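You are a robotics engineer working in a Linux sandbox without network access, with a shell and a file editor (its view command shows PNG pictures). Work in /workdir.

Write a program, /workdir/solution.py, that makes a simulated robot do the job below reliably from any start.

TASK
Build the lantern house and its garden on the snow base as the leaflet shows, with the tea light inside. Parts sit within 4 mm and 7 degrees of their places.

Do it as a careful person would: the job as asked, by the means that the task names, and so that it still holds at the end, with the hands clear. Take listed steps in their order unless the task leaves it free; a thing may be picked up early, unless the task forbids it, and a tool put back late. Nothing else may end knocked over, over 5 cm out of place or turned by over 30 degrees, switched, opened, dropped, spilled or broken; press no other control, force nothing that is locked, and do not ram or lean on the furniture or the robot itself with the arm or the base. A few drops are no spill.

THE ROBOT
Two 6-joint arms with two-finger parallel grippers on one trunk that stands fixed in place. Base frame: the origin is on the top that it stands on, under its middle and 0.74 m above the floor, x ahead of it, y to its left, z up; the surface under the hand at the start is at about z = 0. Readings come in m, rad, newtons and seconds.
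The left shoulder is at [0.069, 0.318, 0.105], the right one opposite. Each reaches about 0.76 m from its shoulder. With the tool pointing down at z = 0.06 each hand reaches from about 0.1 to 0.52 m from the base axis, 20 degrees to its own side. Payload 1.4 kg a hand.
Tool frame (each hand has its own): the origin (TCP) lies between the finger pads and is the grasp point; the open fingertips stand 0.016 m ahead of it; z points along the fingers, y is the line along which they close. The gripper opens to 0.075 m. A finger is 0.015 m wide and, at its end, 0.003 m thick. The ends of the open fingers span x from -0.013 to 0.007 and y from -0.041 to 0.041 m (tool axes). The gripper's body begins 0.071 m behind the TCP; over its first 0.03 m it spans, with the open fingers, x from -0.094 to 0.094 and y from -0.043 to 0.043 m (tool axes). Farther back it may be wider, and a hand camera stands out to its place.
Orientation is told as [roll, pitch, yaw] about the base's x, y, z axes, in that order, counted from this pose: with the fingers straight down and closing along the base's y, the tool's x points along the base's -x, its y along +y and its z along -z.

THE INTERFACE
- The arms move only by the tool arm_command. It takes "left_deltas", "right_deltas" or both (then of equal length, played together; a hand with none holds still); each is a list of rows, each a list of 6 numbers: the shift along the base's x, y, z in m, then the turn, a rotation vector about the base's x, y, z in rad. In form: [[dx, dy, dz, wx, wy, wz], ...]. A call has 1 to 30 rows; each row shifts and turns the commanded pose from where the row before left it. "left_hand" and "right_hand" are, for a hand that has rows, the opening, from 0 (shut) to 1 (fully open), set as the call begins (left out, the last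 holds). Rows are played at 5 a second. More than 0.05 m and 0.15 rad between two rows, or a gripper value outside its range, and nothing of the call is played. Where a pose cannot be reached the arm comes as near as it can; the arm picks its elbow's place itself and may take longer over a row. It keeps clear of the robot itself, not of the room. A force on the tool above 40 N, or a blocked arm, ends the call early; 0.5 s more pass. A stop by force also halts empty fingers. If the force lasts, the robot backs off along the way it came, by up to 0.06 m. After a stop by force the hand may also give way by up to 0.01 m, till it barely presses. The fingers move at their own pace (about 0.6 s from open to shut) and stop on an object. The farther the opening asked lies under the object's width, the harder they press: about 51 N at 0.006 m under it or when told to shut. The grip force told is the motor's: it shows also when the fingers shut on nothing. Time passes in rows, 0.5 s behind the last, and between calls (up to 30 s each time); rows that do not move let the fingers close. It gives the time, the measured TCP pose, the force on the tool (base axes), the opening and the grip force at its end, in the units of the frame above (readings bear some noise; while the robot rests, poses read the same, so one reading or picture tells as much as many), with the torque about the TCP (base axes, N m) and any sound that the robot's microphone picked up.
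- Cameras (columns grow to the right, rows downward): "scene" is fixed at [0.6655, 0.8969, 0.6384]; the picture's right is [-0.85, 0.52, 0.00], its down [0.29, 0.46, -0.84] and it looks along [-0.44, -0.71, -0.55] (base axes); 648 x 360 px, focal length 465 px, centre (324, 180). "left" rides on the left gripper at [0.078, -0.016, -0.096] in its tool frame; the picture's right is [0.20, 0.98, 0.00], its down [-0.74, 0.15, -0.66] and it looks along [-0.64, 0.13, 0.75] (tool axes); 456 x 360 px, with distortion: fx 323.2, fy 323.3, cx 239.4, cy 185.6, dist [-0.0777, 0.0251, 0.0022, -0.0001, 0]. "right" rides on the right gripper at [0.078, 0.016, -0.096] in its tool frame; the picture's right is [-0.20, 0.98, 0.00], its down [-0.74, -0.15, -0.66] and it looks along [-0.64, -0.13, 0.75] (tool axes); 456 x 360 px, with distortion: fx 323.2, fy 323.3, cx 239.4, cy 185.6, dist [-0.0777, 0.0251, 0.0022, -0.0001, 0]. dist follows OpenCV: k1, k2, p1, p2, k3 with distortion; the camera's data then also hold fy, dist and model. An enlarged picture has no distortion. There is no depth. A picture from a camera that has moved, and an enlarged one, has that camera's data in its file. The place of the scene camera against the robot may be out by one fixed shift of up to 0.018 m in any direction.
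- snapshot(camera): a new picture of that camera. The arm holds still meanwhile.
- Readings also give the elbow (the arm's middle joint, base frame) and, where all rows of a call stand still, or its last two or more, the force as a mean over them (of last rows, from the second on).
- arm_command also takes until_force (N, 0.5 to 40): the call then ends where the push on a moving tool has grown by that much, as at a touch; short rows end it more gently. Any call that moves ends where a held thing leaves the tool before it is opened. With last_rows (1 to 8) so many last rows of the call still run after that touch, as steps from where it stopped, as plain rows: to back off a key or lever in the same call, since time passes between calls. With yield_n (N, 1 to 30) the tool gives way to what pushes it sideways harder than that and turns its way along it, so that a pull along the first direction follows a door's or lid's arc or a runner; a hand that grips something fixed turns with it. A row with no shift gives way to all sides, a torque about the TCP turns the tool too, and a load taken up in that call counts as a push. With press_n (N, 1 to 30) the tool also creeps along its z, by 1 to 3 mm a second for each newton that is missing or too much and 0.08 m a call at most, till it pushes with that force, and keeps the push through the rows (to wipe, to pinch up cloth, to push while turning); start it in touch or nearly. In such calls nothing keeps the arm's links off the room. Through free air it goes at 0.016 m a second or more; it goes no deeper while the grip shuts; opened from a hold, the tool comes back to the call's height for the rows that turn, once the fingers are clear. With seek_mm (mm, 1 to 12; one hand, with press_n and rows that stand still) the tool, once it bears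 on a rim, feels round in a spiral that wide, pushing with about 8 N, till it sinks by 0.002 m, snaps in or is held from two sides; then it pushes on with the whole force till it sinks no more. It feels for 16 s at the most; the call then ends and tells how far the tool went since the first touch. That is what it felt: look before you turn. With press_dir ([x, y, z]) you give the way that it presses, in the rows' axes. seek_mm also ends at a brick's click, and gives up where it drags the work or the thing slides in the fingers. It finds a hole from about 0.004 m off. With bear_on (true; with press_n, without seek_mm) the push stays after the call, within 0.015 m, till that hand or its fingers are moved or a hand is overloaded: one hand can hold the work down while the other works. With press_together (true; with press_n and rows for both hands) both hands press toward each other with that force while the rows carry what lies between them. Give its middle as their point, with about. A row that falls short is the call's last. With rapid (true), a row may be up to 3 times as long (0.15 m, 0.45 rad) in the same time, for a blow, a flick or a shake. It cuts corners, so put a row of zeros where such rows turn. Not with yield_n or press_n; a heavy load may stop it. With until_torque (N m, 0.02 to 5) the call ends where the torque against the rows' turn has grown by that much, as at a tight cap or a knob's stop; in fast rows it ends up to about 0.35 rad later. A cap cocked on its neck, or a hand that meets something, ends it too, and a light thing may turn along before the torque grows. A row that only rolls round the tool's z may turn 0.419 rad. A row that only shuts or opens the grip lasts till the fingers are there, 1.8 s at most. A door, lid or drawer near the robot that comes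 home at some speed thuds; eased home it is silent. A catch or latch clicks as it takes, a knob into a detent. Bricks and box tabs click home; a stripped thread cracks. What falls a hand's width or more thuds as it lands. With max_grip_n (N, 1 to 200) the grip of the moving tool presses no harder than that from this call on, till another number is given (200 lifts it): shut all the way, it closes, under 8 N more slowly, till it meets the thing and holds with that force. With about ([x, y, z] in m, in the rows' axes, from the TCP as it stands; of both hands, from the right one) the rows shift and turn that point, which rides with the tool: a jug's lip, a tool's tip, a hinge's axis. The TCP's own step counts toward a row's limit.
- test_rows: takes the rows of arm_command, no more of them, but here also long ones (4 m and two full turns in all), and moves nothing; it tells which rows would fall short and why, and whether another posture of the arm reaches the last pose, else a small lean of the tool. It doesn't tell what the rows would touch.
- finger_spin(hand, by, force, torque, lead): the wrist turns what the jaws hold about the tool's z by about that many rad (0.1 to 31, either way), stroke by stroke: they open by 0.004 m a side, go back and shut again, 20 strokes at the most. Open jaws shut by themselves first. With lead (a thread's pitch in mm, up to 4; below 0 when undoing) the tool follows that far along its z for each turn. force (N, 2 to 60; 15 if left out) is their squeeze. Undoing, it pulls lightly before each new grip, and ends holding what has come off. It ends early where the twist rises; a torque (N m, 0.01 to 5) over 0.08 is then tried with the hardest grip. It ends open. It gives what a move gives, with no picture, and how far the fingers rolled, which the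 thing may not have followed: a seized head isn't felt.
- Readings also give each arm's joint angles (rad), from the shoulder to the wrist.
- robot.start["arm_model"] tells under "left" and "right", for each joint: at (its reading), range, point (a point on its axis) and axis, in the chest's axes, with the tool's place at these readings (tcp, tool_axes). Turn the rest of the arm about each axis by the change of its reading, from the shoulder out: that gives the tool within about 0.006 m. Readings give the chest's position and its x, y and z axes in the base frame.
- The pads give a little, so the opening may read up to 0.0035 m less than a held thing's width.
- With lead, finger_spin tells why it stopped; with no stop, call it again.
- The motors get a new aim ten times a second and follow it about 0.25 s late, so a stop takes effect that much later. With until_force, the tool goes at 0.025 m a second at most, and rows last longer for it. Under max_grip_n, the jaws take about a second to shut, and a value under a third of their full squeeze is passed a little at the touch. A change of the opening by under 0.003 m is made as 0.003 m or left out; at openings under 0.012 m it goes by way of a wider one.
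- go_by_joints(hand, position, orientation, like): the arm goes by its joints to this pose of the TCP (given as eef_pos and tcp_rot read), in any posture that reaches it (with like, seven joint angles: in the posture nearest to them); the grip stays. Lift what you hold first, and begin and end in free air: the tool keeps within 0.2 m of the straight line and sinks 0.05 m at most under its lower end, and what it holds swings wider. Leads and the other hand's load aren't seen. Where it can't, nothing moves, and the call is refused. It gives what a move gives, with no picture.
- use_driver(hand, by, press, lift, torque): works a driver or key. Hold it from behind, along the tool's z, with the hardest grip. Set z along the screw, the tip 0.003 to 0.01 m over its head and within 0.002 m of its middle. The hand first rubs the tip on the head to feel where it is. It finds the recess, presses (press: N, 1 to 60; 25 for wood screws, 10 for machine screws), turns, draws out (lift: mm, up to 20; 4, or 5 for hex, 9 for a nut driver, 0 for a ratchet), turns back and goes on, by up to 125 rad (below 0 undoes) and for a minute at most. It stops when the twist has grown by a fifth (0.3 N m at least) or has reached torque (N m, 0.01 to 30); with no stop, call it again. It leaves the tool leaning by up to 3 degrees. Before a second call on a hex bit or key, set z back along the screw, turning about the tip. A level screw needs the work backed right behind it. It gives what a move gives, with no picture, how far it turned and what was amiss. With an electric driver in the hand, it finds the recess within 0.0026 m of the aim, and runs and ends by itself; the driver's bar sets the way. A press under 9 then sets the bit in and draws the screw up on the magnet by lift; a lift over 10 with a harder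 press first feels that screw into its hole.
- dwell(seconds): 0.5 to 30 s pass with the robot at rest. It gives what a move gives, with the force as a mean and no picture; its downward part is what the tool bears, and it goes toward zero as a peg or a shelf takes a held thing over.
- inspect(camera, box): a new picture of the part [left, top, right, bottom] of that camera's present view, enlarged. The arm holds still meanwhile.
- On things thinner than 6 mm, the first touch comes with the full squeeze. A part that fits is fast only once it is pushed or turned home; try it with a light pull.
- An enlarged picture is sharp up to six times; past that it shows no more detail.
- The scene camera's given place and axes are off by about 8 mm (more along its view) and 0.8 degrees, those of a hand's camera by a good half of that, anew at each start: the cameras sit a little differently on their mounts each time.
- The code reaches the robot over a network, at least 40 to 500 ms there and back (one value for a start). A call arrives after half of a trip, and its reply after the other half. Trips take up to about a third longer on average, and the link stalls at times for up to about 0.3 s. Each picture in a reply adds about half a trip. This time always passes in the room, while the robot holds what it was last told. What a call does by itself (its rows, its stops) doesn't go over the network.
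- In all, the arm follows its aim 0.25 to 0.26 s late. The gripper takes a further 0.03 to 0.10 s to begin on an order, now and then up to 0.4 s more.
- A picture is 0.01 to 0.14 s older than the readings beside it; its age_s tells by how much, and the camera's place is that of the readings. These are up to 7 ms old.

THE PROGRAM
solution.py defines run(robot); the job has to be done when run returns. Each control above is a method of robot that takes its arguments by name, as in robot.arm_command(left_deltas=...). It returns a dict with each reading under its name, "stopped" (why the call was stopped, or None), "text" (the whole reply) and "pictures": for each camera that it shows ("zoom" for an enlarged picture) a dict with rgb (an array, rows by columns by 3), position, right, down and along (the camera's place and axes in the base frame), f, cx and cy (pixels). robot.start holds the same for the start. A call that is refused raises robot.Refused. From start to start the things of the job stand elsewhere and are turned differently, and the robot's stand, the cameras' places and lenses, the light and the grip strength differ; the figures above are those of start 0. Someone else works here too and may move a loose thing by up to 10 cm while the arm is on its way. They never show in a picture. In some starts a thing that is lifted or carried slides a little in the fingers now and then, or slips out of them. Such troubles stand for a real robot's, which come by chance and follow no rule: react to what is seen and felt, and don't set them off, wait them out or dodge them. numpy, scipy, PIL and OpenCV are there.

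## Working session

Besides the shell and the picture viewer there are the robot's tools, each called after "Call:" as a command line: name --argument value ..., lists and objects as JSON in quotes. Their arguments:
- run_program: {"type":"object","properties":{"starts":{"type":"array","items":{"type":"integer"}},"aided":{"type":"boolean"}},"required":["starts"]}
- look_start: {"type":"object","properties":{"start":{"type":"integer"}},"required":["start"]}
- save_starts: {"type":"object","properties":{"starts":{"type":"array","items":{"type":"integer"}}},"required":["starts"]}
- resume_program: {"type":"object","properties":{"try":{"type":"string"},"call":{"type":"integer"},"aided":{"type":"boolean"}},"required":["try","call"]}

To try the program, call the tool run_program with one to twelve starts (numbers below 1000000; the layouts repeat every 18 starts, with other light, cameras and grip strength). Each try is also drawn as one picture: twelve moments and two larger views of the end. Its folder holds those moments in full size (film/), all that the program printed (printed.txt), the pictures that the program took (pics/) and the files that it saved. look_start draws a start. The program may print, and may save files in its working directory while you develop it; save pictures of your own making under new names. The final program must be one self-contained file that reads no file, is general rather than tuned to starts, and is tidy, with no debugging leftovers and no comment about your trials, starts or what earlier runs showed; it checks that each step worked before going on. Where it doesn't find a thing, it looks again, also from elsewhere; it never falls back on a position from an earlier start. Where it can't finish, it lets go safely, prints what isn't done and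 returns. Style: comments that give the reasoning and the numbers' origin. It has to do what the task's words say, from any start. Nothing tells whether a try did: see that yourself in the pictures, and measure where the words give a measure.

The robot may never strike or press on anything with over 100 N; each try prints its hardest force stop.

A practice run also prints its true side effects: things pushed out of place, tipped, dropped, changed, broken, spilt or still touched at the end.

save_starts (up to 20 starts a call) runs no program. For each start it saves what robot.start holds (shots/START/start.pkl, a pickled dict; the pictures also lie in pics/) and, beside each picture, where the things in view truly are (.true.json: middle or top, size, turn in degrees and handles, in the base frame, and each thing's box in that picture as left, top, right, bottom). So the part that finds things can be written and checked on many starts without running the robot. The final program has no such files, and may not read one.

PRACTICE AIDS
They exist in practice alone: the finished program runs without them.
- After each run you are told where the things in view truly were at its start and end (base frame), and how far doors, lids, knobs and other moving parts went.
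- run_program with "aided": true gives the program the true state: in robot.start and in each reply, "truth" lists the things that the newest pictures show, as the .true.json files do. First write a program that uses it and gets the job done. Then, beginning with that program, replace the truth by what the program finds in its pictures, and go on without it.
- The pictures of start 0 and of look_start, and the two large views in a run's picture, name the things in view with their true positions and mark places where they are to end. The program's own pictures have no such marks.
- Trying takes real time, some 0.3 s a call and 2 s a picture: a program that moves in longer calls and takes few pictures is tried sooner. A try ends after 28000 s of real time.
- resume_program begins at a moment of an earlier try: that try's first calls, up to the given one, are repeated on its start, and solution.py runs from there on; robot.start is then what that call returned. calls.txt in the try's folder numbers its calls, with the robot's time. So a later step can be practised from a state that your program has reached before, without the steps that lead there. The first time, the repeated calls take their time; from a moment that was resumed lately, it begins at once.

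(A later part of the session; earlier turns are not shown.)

Call:
run_program --starts '[21,25]' --aided true

```text
start 21: the program ran to its end; ended at 968 s after 323 calls; force stops 0; side effects: lh back is still touched; picture: runs/030_start21/film.png
truly, at the start (base frame, m): snow base middle [0.3, 0.04, 0.01], turned -90.0 degrees; battery tea light middle [0.181, -0.19, 0.019], turned -163.0 degrees; red door gable middle [0.403, 0.297, 0.066], turned -74.0 degrees; white back gable middle [0.456, 0.312, 0.066], turned -74.0 degrees; side wall middle [0.297, 0.267, 0.043], turned -74.0 degrees; side wall middle [0.35, 0.282, 0.043], turned -74.0 degrees; picket fence middle [0.244, 0.252, 0.029], turned -74.0 degrees; grey roof middle [0.46, 0.059, 0.04], turned -95.0 degrees; orange chimney middle [0.156, -0.06, 0.021], turned -12.0 degrees; tall fir tree middle [0.387, -0.341, 0.055], turned 118.0 degrees; small fir tree middle [0.126, -0.01, 0.038], turned 64.0 degrees; star post middle [0.4, -0.201, 0.063], turned -89.0 degrees; black top hat middle [0.419, -0.278, 0.009], turned 1.0 degrees; wall block middle [0.355, 0.284, 0.008], turned -74.0 degrees; garden block middle [0.399, -0.166, 0.008], turned -89.0 degrees; lantern house leaflet middle [0.641, 0.112, 0.133], turned -91.0 degrees
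truly, at the end (base frame, m): snow base middle [0.3, 0.04, 0.01], turned -90.0 degrees; battery tea light middle [0.315, 0.044, 0.032], turned 138.0 degrees; red door gable middle [0.273, 0.045, 0.07], turned -90.0 degrees; white back gable middle [0.453, 0.31, 0.08], turned -75.0 degrees; side wall middle [0.314, 0.088, 0.047], turned 0.0 degrees; side wall middle [0.314, 0.002, 0.047], turned 0.0 degrees; picket fence middle [0.244, 0.252, 0.029], turned -74.0 degrees; grey roof middle [0.46, 0.059, 0.04], turned -95.0 degrees; tall fir tree middle [0.387, -0.341, 0.055], turned 118.0 degrees; wooden snowman middle [0.621, -0.156, 0.038], turned 52.0 degrees; star post middle [0.4, -0.201, 0.063], turned -89.0 degrees; black top hat middle [0.419, -0.278, 0.009], turned 1.0 degrees; wall block middle [0.355, 0.284, 0.008], turned -74.0 degrees; lantern house leaflet middle [0.641, 0.112, 0.133], turned -91.0 degrees; garden block middle [0.399, -0.166, 0.008], turned -89.0 degrees
  track l rack  0.9 101 [ 0.2 -0.3  0.1] [ 0. -0. -0.]
   track r rack  0.74 54 [-3.1 -2.3  2. ] [-0.1 -0.  -0. ]
   track l white gable  0.56 71 [ 0. -0. -0.] [-0.  0.  0.]
   = foot [-3.   2.1  4.6] true-est [2. 2. 1.] tilt 0 0.7
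   dab [-2.4  2.   2.1] [-2.5  0.8  1.6] [0.8 1.1 1. ]
   dab [ 0.4 -0.2  2.1] [ 0.9 -1.5  1.7] [-0.6  0.3  0.9]
   dab [0.5 0.7 2.1] [ 0.2 -0.1  1.6] [ 0.7 -1.6  1.1]
   dab [-2.4  2.   2.1] [-3.2  2.5  1.4] [1.7 0.1 2.9]
   dab [-1.3  2.3  2.1] [-2.   3.3  1.3] [ 0.1 -0.8  0.5]
   dab [-3.8  0.2  2.1] [-2.8 -0.1  1.5] [0.2 0.  1.8]
the white gable does not go into its place; trying again
  watch 200 0.95 0.4 [-0.46 -0.83 -0.33] 0.22
   track l rack  0.93 101 [-0.2 -0.5  0.1] [ 0.  -0.  -0.1]
   track r rack  0.81 104 [ 4.7  6.1 -1.9] [-0.2 -0.3 -0.1]
   track l white gable WIDE 0.62 79 [ 2.9 -0.  -0.5] [ 0.1  0.9 -0.3]
   track r white gable WIDE 0.41 88 [14.3 -4.2  0.9] [ 5.  -6.8  4.3]
   fused [ 5.6 -4.4  2.  -0.5 -1.6  1.2] [0.4 0.5 0.7]
   = foot [-0.6  5.1 21.1] true-est [5. 4. 3.] tilt 1 1.9
# mark over white gable 311 174
   track l rack  0.85 98 [ 5.4 -4.6  1.9] [-0.1  0.   0.1]
   track r rack  0.74 85 [-2.4 -1.7  5.7] [-0.1  0.1 -0. ]
   track l white gable WIDE 0.6 76 [ 1.5  2.1 -0.7] [ 1.7 -2.1  0.8]
   track r white gable  0.84 173 [7.5 1.3 0.8] [ 1.6 -0.2 -1.3]
   fused [ 2.2 -0.4  2.7  1.9  0.5 -0.5] [0.4 0.5 0.6]
   = foot [-4.9 -2.4  4.9] true-est [4. 3. 2.] tilt 1 1.7
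   dab [-0. -0.  0.] [0.5 0.4 3.7] [ 0.7 -0.2  4.8]
   dab [-0.4 -0.8  3.5] [-0.3 -1.1  3.8] [1.  0.8 3.1]
   dab [ 0.8 -1.7  4. ] [ 0.7 -3.3  3.9] [-1.3  0.   1.3]
   dab [ 0.8 -1.7  4. ] [ 0.  -0.8  3.9] [1.5 0.2 2.9]
   dab [ 0.8 -1.7  4.1] [ 1.2 -2.9  4.1] [0.5 0.  0.3]
   dab [ 4.  -1.5  4.1] [ 3.1 -1.6  3.8] [-0.1  0.1  3.2]
.py", line 1777, in poise
    self.arm.follow([self.tool(place + DAB_HEIGHT * EZ)], 0.004)
    ~~~~~~~~~~~~~~~^^^^^^^^^^^^^^^^^^^^^^^^^^^^^^^^^^^^^^^^^^^^^
  File "solution.py", line 1094, in follow
    self.send([*line(self.command, commands[0], stride, 5 * stride), *commands[1:]])
    ~~~~~~~~~^^^^^^^^^^^^^^^^^^^^^^^^^^^^^^^^^^^^^^^^^^^^^^^^^^^^^^^^^^^^^^^^^^^^^^^
  File "solution.py", line 1074, in send
    reply = self.robot.arm_command(**{self.hand + "_deltas": rows}, **options)
  File "solution.py", line 2084, in f
    if s.n-s.__dict__.get('since',s.n)>150: raise RuntimeError('too long')
                                            ^^^^^^^^^^^^^^^^^^^^^^^^^^^^^^
RuntimeError: too long

cpu 175 calls 323 pics 94

start 25: the program ran to its end; ended at 1429 s after 527 calls; force stops 0; side effects: none; picture: runs/030_start25/film.png
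truly, at the start (base frame, m): snow base middle [0.299, -0.158, 0.01], turned -92.0 degrees; battery tea light middle [0.159, -0.383, 0.019], turned -102.0 degrees; red door gable middle [0.284, 0.118, 0.066], turned -77.0 degrees; white back gable middle [0.338, 0.131, 0.066], turned -77.0 degrees; side wall middle [0.177, 0.093, 0.043], turned -77.0 degrees; side wall middle [0.23, 0.106, 0.043], turned -77.0 degrees; picket fence middle [0.123, 0.08, 0.029], turned -77.0 degrees; grey roof middle [0.471, -0.179, 0.04], turned -95.0 degrees; orange chimney middle [0.132, -0.134, 0.021], turned -136.0 degrees; tall fir tree middle [0.34, -0.521, 0.055], turned -43.0 degrees; small fir tree middle [0.46, -0.297, 0.038], turned 120.0 degrees; wooden snowman middle [0.15, -0.275, 0.038], turned -144.0 degrees; star post middle [0.405, -0.43, 0.063], turned -90.0 degrees; black top hat middle [0.217, -0.343, 0.009], turned 11.0 degrees; garden block middle [0.405, -0.395, 0.008], turned -90.0 degrees; lantern house leaflet middle [0.645, -0.178, 0.133], turned -90.0 degrees
truly, at the end (base frame, m): snow base middle [0.299, -0.158, 0.01], turned -93.0 degrees; red door gable middle [0.271, -0.152, 0.07], turned -93.0 degrees; side wall middle [0.316, -0.111, 0.047], turned 178.0 degrees; picket fence middle [0.236, -0.077, 0.033], turned -93.0 degrees; grey roof middle [0.313, -0.153, 0.113], turned -92.0 degrees; orange chimney middle [0.313, -0.153, 0.162], turned -134.0 degrees; tall fir tree middle [0.348, -0.062, 0.065], turned -138.0 degrees; small fir tree middle [0.344, -0.255, 0.048], turned -28.0 degrees; wooden snowman middle [0.255, -0.248, 0.048], turned 132.0 degrees; star post middle [0.285, -0.059, 0.067], turned 87.0 degrees; black top hat middle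 [0.254, -0.248, 0.086], turned -100.0 degrees
 hat 496 264
  plan right 1.4 0 0 
   track r hat  0.92 80 [-1.2 -0.1 -0.5] [-0.1  0.2  0. ]
  plan right 1.7 0 0 
   track r hat  0.92 79 [1.9 2.9 0.3] [-0.1  0.1 -0. ]
  grip [ 0.7  0.5  0.5 -0.   0.3  0.2] gap 17.4 19.0
  watch 200 0.82 0.4 [ 0.55 -0.72 -0.42] 0.58
   track r base  0.72 136 [-1.6 -5.9  1.8] [-0.3  0.2  0.4]
   track l base  0.73 136 [3.4 1.6 1.8] [-0.5 -0.1 -0.4]
   track r snowman  0.73 93 [-0.1 -0.4 -0.3] [-0.3  0.2  0.1]
   track l snowman  0.69 99 [0.1 0.1 0.2] [0.2 0.  0. ]
   track r hat  0.81 26 [-0.5 -0.2 -0.2] [0.1 0.  0. ]
   track l hat  0.6 45 [ 0.6 -1.1 -0.7] [ 0.6  2.  -0. ]
   fused [-0.1 -0.8 -0.3  0.   0.3  0. ] [0.5 0.5 3. ]
   = foot [ 2.3 -4.2 18.1] true-est [ 0. -0.  0.] tilt 1 0.8
# mark over hat 511 270
   track r base  0.8 133 [-0.1 -0.2 -0. ] [-0.1  0.   0.3]
   track l base  0.78 165 [3.4 1.1 1.8] [-0.2 -0.1 -0.6]
   track r snowman  0.74 93 [ 0.  -0.1 -0.2] [-0. -0.  0.]
   track l snowman  0.79 135 [-0.4  0.6  0.3] [ 0.4  0.3 -0. ]
   track r hat  0.81 26 [-0.3 -0.1 -0.2] [ 0. -0.  0.]
   track l hat  0.72 53 [ 0.9 -1.1 -1.1] [ 0.2  1.8 -0. ]
   fused [-0.  -0.6 -0.6 -0.2  0.3  0. ] [0.5 0.5 3. ]
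   = foot [-0.5 -0.3  4.3] true-est [-0.  0.  1.] tilt 1 0.8
   dab [-0.2 -0.2 -0.1] [ 3.   2.6 -5.4] [0.1 0.  1.4]
     on [ 1.1  0.6 -9.8] [-0.3 -0.1  0.8]
     on [  1.6   0.4 -10. ] [ 0.1 -0.2  1.8]
   track r base  0.75 120 [-0.7 -0.2 -1.1] [-0.3 -0.3 -0.3]
   track l base  0.7 136 [6.3 0.1 0.3] [-0.2  0.  -0. ]
   track r snowman  0.71 84 [-0.  -0.3 -0.1] [-0.4 -0.2 -0. ]
   track l snowman  0.74 108 [-0.4  0.4  0.4] [ 0.1  0.3 -0. ]
   track r hat  0.81 26 [-0.3 -0.2 -0.3] [ 0.  -0.1  0. ]
   track l hat WIDE 0.64 47 [ 0.  -0.9 -0.7] [ 1.3  0.9 -0. ]
   fused [-0.3 -0.7 -0.5  0.8  0.2  0. ] [0.5 0.5 3. ]
   = foot [ 0.8  0.2 -9.1] true-est [ 1. -1.  1.] tilt 1 1.3
   home [ 0.9  0.4 -0.1] [ 0.1 -0.2  1.8]
   track r base  0.72 114 [ 0.9 -2.2  0. ] [0.1 0.2 0.2]
   track l base  0.72 142 [2.9 2.3 2.5] [ 0.   0.2 -0.3]
   track r snowman  0.6 67 [ 0.1  0.1 -0.1] [ 0.1  0.1 -0. ]
   track l snowman  0.77 111 [-0.4  0.6 -0. ] [ 0.6  0.3 -0. ]
   track r hat  0.88 75 [-0.5  0.1 -0.3] [-0.1 -0.3  0. ]
   track l hat  0.71 60 [ 0.7 -0.2 -0.3] [-0.8 -1.7  0. ]
   fused [ 0.   0.1  0.  -0.3 -0.3 -0. ] [0.4 0.4 0.9]
   = foot [ 0.5  0.2 -9.2] true-est [-1.  0.  1.] tilt 2 1.0
   sits True [-0.4  0.5 -0.2 -0.7 -0.4 -0. ]
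  TRUE [ 0. -0.  1.] foot 0.076 tilt 2 yaw 128 base [0.299, -0.158] -93.0
cpu 276 calls 527 pics 179
```

```bash
cd /workdir; cut -c1-130 runs/030_start21/printed.txt | awk '/mark tea light/,/mark over white gable 2[4-9]/' | head -190
```

```text
# mark tea light 53 89
  plan right 3.2 0 0 
   track r tea light  0.82 84 [2.  1.2 0.9] [ 0.2 -0.1  0. ]
  plan right 3.2 0 0 
   track r tea light  0.77 80 [-2.3 -1.2 -0.3] [ 0.2  0.  -0. ]
  grip [ 0.7  0.1 -0.5 -0.   0.1 -0.1] gap 36.0 38.0
  watch 50 0.97 0.33 [ 0.55  0.71 -0.43] 0.72
   track r base  0.98 253 [-2.7 -1.  -2. ] [-0.   0.5  0.3]
   track l base  0.97 311 [-0.8 -0.1  1.7] [-0.1 -0.3 -0.5]
   track r tea light  0.61 46 [ 0.2 -0.2 -1. ] [0.1 0.2 0. ]
   track l tea light  0.83 73 [-0.3 -0.5  0.4] [ 0.  -0.6 -0. ]
   fused [-0.4  0.2  0.7 -0.2 -0.5 -0. ] [0.4 0.4 1. ]
   = foot [-2.7  1.  26.6] true-est [-1.  0. -1.] tilt 1 0.5
# mark over tea light 66 92
   track r base  0.97 239 [-0.  -0.   1.2] [ 0.1  0.2 -0.1]
   track l base  0.96 280 [-1.1  0.2  1.2] [-0.2 -0.6 -0.4]
   track r tea light  0.65 49 [ 0.   0.1 -0. ] [-0.1  0.  -0. ]
   track l tea light  0.79 71 [-0.2 -0.4  0.4] [ 0.4  0.1 -0. ]
   fused [-0.3  0.2  0.7  0.1  0.1 -0. ] [0.4 0.4 1. ]
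   = foot [-0.2 -0.2  3.2] true-est [ 0.  0. -0.] tilt 1 0.6
   dab [-0.1  0.  -0. ] [ 2.  -0.8 -6.5] [-0.6  0.4 -0.2]
     on [ 1.1 -1.  -6.7] [0.  0.3 0.8]
   track r base  0.98 224 [-0.7  0.7  0.5] [-0.   0.   0.1]
   track l base  0.93 292 [-0.8 -0.4  1.5] [-0.2 -0.6 -0.5]
   track r tea light  0.54 28 [0.1 0.1 0.1] [-0. -0. -0.]
   track l tea light  0.71 42 [-0.1 -0.7  0.5] [ 0.5 -0.4 -0. ]
   fused [-0.3  0.3  0.9 -0.  -0.2  0. ] [0.4 0.5 1.1]
   = foot [ 1.1 -0.6 -6.6] true-est [-0. -0. -0.] tilt 1 0.8
   home [ 1.2 -0.6  0.4] [0.  0.3 0.8]
   track r base  0.96 291 [-0.5 -0.2  1.3] [-0. -0. -0.]
   track l base  0.95 337 [-0.5 -0.   1. ] [-0.2 -0.6 -0.5]
   track r tea light  0.82 62 [ 0.  -0.8 -0.2] [-0.2 -0.2 -0. ]
   track l tea light  0.87 59 [-0.1 -0.   0.3] [ 0.1  0.  -0. ]
   fused [-0.1  0.1  0.3  0.   0.   0. ] [0.4 0.4 1. ]
   = foot [ 0.7 -0.1 -6.9] true-est [ 0.  0. -0.] tilt 0 0.6
   sits True [-0.5 -0.5  0.1 -0.2 -0.1 -0. ]
  TRUE [1. 0. 0.] foot 0.013 tilt 0 yaw -132 base [0.3, 0.04] -90.0
# mark left wall 81 96
  plan left 0.9 0 -10 
   track l rack  0.84 846 [-4.  -0.1 -4.4] [ 0.1  0.3 -0.3]
   track l left wall  0.95 187 [ 0.1 -0.  -0.5] [ 0.4 -0.3 -0.3]
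  plan left 0.9 0 -5 
   track l left wall  0.72 141 [ 0.7 -1.   0.4] [ 0.1 -0.   0.4]
  grip [-0.1 -0.  -0.2  0.1  0.  -0.2] gap 4.1 5.0
  watch 200 0.95 0.27 [ 0.04 -0.88 -0.47] 0.47
   track l base  0.96 225 [-0.   2.1 -0.2] [ 0.  -0.  -0.6]
   track r base  0.95 252 [1.8 1.6 3.1] [ 0.4 -0.6  0.5]
   track l left wall  0.55 66 [-1.4 -0.2 -0.7] [-0.1  0.  -0.5]
   track r left wall  0.89 210 [0.4 0.6 0.5] [-0.6 -0.6  0.3]
   fused [ 0.1  0.1  0.6 -0.1 -0.7  0.1] [0.4 0.4 0.8]
   = foot [-1.   0.  19.8] true-est [0. 0. 0.] tilt 0 0.4
# mark over left wall 95 101
   track l base  0.95 210 [0.3 0.4 0.8] [-0.   0.   0.1]
   track r base  0.95 218 [1.8 1.2 2.8] [ 0.4 -0.5  0.4]
   track l left wall WIDE 0.65 77 [ 0.6  0.4 -2.6] [-0.5 -1.3 -1. ]
   track r left wall  0.83 201 [-0.1 -0.2 -2.3] [-1.2  1.4 -0.8]
   fused [ 0.3 -0.2 -1.9 -0.1  1.6 -0.3] [0.4 0.4 0.8]
   = foot [0.6 0.  4.5] true-est [-1. -0. -0.] tilt 0 1.1
   dab [-0.  0. -0.] [ 0.1 -0.1 -2.5] [ 0.  -1.4  0.4]
     on [ 0.4 -0.4 -8.9] [ 0.5 -1.4  0.9]
     on [ 0.5 -0.5 -9. ] [-0.5 -0.8  2.6]
   track l base  0.95 238 [-0.3 -1.2 -2.1] [ 0.1 -0.  -0.1]
   track r base  0.96 221 [2.4 2.1 3.1] [ 0.4 -0.5  0.5]
   track l left wall  0.74 69 [ 0.  -0.2  0. ] [-0.1 -0.  -0.2]
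   track r left wall  0.82 137 [-0.2  0.1 -2.4] [-1.2  0.  -0.5]
   fused [ 0.1 -0.2 -1.7 -0.1  0.2 -0.1] [0.4 0.5 0.8]
   = foot [ 0.3  0.3 -8.5] true-est [-1. -0. -0.] tilt 1 0.7
   home [0.3 0.3 1. ] [-0.5 -0.8  2.6]
   track l base  0.95 349 [ 0.3  0.2 -1.3] [-0.1  0.1  0. ]
   track r base  0.88 393 [2.2 2.3 2.9] [ 0.2 -0.7  0.6]
   track l left wall  0.95 140 [ 0.1 -0.1  0.2] [-0.1 -0.  -0. ]
   track r left wall  0.93 185 [-0.2 -0.2 -0.5] [-1.1  0.2  0.1]
   fused [-0.  -0.1 -0.4 -0.1  0.1  0. ] [0.4 0.5 0.8]
   = foot [ 0.1 -0.1 -9.8] true-est [-0.  0.  1.] tilt 0 0.9
   sits True [ 0.1  0.  -0.3 -0.2  0.  -0. ]
  TRUE [-1.  0.  1.] foot 0.011 tilt 0 yaw 0 base [0.3, 0.04] -90.0
# mark right wall 110 106
  plan left 1.2 0 -5 
   track l rack  0.9 419 [ 1.3 -0.1 -0.1] [0.1 0.2 0.1]
   track l right wall  0.97 193 [-0.2 -0.1 -0.4] [-0.1  0.5  0.2]
  plan left 1.2 0 -5 
   track l right wall  0.74 145 [-1.2  0.1  0.4] [ 0.1 -0.6  0.1]
  grip [ 0.8 -0.4 -0.4  0.  -0.2  0. ] gap 4.1 5.0
  watch 147 0.88 0.3 [-0.21 -0.84 -0.51] 0.4
   track l base  0.94 420 [0.3 0.  0.5] [-0.1  0.2 -0. ]
   track r base  0.86 301 [1.7 0.3 0.7] [ 0.4 -0.8  0.6]
   track l right wall WIDE 0.81 68 [ 2.5 -0.3 -3. ] [-1.1 -6.  -1.4]
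   track r right wall  0.84 198 [-1.7 -0.2 -2.4] [-1.9  5.5 -1.5]
   fused [-0.7 -0.6 -1.3 -0.3  5.9 -0.8] [0.4 0.5 0.7]
   = foot [ 4.4  1.4 21.7] true-est [-1.  1. -1.] tilt 1 0.9
# mark over right wall 124 112
   track l base  0.94 412 [-0.1 -0.6 -1.4] [0.1 0.1 0.3]
   track r base  0.86 267 [1.  0.2 0.9] [ 0.2 -0.9  0.4]
   track l right wall WIDE 0.69 80 [ 2.  -0.9  1.5] [ 0.4 -0.5  0.7]
   track r right wall  0.76 180 [-0.3  0.6 -0.7] [-0.6  0.5  0.4]
   fused [-0.1 -0.  -0.1 -0.1  0.3  0. ] [0.4 0.5 0.7]
   = foot [-2.7 -0.   2.8] true-est [-0.  0. -1.] tilt 0 1.1
   dab [ 0. -0.  0.] [-2.1 -0.3  0.5] [ 0.5 -0.6  2.2]
   dab [ 0.  -0.1  0.6] [-0.  -0.1 -5.1] [-0.1  0.7 -0.9]
     on [ 0.7 -0.5 -8.6] [ 0.7 -1.5  0.1]
     on [ 0.2 -0.9 -8.7] [0.1 0.  1.7]
   track l base  0.93 377 [-0.2 -0.5 -0.1] [0.1 0.  0. ]
   track r base  0.86 255 [1.1 0.8 0.9] [ 0.1 -0.9  0.4]
   track l right wall WIDE 0.75 70 [ 0.9  1.  -1.2] [-0.3 -0.7 -1.7]
   track r right wall  0.78 129 [-0.1 -0.4 -2.1] [-1.   0.8 -1.2]
   fused [ 0.3 -0.3 -1.6 -0.2  1.5 -0.4] [0.4 0.5 0.8]
   = foot [ 0.   0.5 -9.2] true-est [-0. -0.  0.] tilt 1 1.7
   home [ 0.   0.6 -0.4] [0.1 0.  1.7]
   track l base  0.88 594 [-0.   0.1 -1.4] [-0.2 -0.  -0.1]
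   track r base  0.82 504 [1.4 0.5 1. ] [ 0.2 -1.2  0.5]
   track l right wall  0.73 143 [-0.4 -0.2  0.2] [-0.3 -0.   0.3]
   track r right wall  0.84 163 [ 0.3  0.1 -0.8] [-1.2 -0.  -0.3]
   fused [ 0.3 -0.  -0.7 -0.2  0.3 -0.1] [0.4 0.5 0.8]
   = foot [ -0.1  -0.2 -10. ] true-est [-0.  0.  1.] tilt 0 1.4
   sits True [ 0.1  0.  -0.5 -0.4  0.3  0.1]
  TRUE [-0.  0.  1.] foot 0.011 tilt 0 yaw 0 base [0.3, 0.04] -90.0
# mark red gable 140 117
  plan left 2.2 1 -5 
   track l rack  0.85 648 [-1.4  0.7 -0.1] [ 0.  -0.1 -0. ]
   track l red gable  0.85 176 [ 0.3 -0.4 -0.4] [-0.   0.   0.1]
  plan left 2.2 1 -5 
   track l red gable WIDE 0.67 118 [ 1.1 -2.3 -2. ] [-1.5 -0.5  0.1]
  grip [-0.6 -0.7  0.7 -0.1  0.3 -0. ] gap 4.1 5.0
  watch 79 1.0 0.37 [-0.59 -0.73 -0.35] 0.14
   track l base  0.91 555 [ 2.  -0.5 -0.2] [-0.2 -0.5  0.1]
   track r base  0.78 360 [2.3 0.6 5. ] [ 0.5 -0.4 -0. ]
   track l red gable  0.55 88 [-1.1 -0.1 -0.1] [-0.1 -0.1 -0.4]
   track r red gable  0.8 206 [1.8 2.8 1.2] [ 1.7  0.1 -0.3]
   fused [ 0.   1.3  2.4  1.6  0.2 -0.2] [0.4 0.5 0.6]
   = foot [ -1.3 -13.8  22.8] true-est [-0. -0. -0.] tilt 2 2.0
# mark over red gable 155 124
   track l base  0.92 481 [-0.6  0.9  2.3] [ 0.  -0.1  0. ]
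   track r base  0.8 304 [2.2 0.9 5.2] [ 0.6 -0.2  0. ]
   track l red gable  0.59 93 [-0.1 -0.1  0. ] [-0.  -0.  -0.3]
   track r red gable  0.74 172 [1.8 3.1 1.1] [-0.1 -0.1 -0.4]
   fused [-0.1  1.5  2.4  0.   0.  -0.1] [0.4 0.5 0.6]
   = foot [-1.4  0.3  3.7] true-est [-1. -0. -0.] tilt 0 0.5
   dab [0. 0. 0.] [-0.4 -0.9  0.7] [-0.1  0.3  2.9]
   dab [0.1 0.3 0.7] [-0.4 -0.4  0.5] [0.6 0.4 1.9]
   dab [0.5 0.3 0.8] [ 1.3 -0.  -5.3] [ 0.1 -2.1 -0.2]
     on [ 1.8 -0.5 -8.9] [-0.1  0.6  0.1]
     on [ 1.5  0.4 -9.1] [ 0.3 -1.2  2.1]
   track l base  0.87 447 [0.3 1.6 2.3] [-0.1  0.2 -0.1]
   track r base WIDE 0.44 174 [16.8 20.5 -8.4] [ 1.7 -0.2  0.3]
   track l red gable  0.75 57 [ 0.1 -0.   0. ] [-0.1  0.  -0.1]
   track r red gable  0.55 136 [-2.9 -7.6  9. ] [-0.7  0.9  2.4]
   fused [ 2.1 -0.9  2.8 -1.3  0.   0.6] [0.4 0.6 0.7]
   = foot [ 2.6  2.  -8.9] true-est [-1. -2. -1.] tilt 1 1.8
   home [ 2.1  1.7 -0.1] [ 0.3 -1.2  2.1]
   track l base  0.83 610 [ 2.1 -0.3  3.2] [ 0.1 -0.2  0.1]
   track r base  0.85 518 [2.  0.6 4.8] [ 0.6 -0.4 -0.3]
   track l red gable  0.61 126 [ 1.2  0.1 -0.1] [-0.1 -0.5  1.1]
   track r red gable  0.96 169 [ 1.1  1.7 -1.4] [-0.1  1.  -1. ]
   fused [-0.3  0.3 -0.1  0.9  0.3 -0.3] [0.4 0.5 0.7]
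   = foot [-0.4  0.9 -9.7] true-est [-0. -1. -0.] tilt 0 0.6
   sits True [ 0.4  0.7 -0.2  0.2  0.8  0.8]
  TRUE [ 0.  0. -0.] foot 0.011 tilt 0 yaw 0 base [0.3, 0.04] -90.0
# mark white gable 172 133
  plan left 3.1 1 -20 
   track l rack  0.94 185 [1.  2.2 0.4] [0.1 0.1 0.2]
   track l white gable  0.96 153 [-0. -0.  0.] [-0.  -0.   0.1]
  plan left 3.1 1 -20 
   track l white gable  0.93 69 [-1.5 -0.4 -0.6] [ 0.  -0.2  0.1]
  grip [-0.7 -0.5  0.3  0.1 -0.1 -0.2] gap 4.1 5.0
  watch 200 0.8 0.37 [-0.48 -0.74 -0.47] 0.36
   track l base  0.83 336 [-0.5 -0.3 -1.5] [-0.  -0.1 -0. ]
   track r base  0.82 325 [ 4.  -0.1  4.6] [ 0.5 -0.4 -0.1]
   track l white gable WIDE 0.7 89 [-1.5  0.4  0.2] [-0.9 -6.2 -1.3]
   track r white gable  0.89 179 [-0.4  5.9 -2.3] [ 5.8  0.1 -0.7]
   fused [-1.8  3.8  1.   5.3  0.2 -0.7] [0.4 0.5 0.7]
   = foot [ 7.  10.1 24.4] true-est [-2.  1. -3.] tilt 1 1.4
# mark over white gable 186 138
   track l base  0.86 368 [-2.5  3.   1.1] [-0.   0.  -0.2]
   track r base  0.56 217 [ 2.5 -0.8  6.4] [ 0.1 -1.6 -0.6]
   track l white gable WIDE 0.88 90 [ 2.8 -0.4 -0.3] [-0.3  1.4 -0.6]
   track r white gable  0.87 100 [ 1.2  2.1 -2.6] [-0.4  1.1 -0.7]
   fused [-0.5  0.6 -0.2  0.2  0.2 -0.3] [0.4 0.5 0.8]
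   = foot [-4.7  1.4  0.9] true-est [-1. -1. -1.] tilt 1 1.6
   dab [-0.1 -0.1  0.1] [-0.2  0.8  2.3] [0.  0.9 2.6]
   dab [-0.  -0.7  2.1] [0.2 0.8 2.4] [ 0.9 -0.4  2.3]
   dab [-0.2 -0.9  2.4] [-0.3  0.7  2.2] [-0.1  0.5  0.6]
   dab [-0.  -1.   2.5] [0.  0.3 2.1] [0.4 0.5 1.8]
   dab [-0.2 -1.2  2.5] [-0.2  0.2  2.1] [-0.6  1.5  1.2]
   dab [-0.2 -1.2  2.5] [0.4 0.2 2.1] [-0.5  0.2  0.8]
  WATCH 198 red gable (array([0.273, 0.045, 0.07 ]), 0) -> [0.27  0.045 0.07 ] 3 -90.0
  WATCH 198 right wall (array([0.315, 0.003, 0.047]), 0) -> [0.313 0.002 0.049] 4 0.0
   track l base  0.72 318 [-1.4 -0.7  1.4] [-0.5 -0.8 -0.4]
   track r base  0.62 221 [3.7 1.4 4.3] [ 0.6 -1.5 -0. ]
   track l white gable  0.61 77 [ 0.  -0.3 -0. ] [-0.2  0.  -0.2]
   track r white gable  0.8 118 [ 1.3  1.2 -0.3] [-1.   0.8 -0.9]
```

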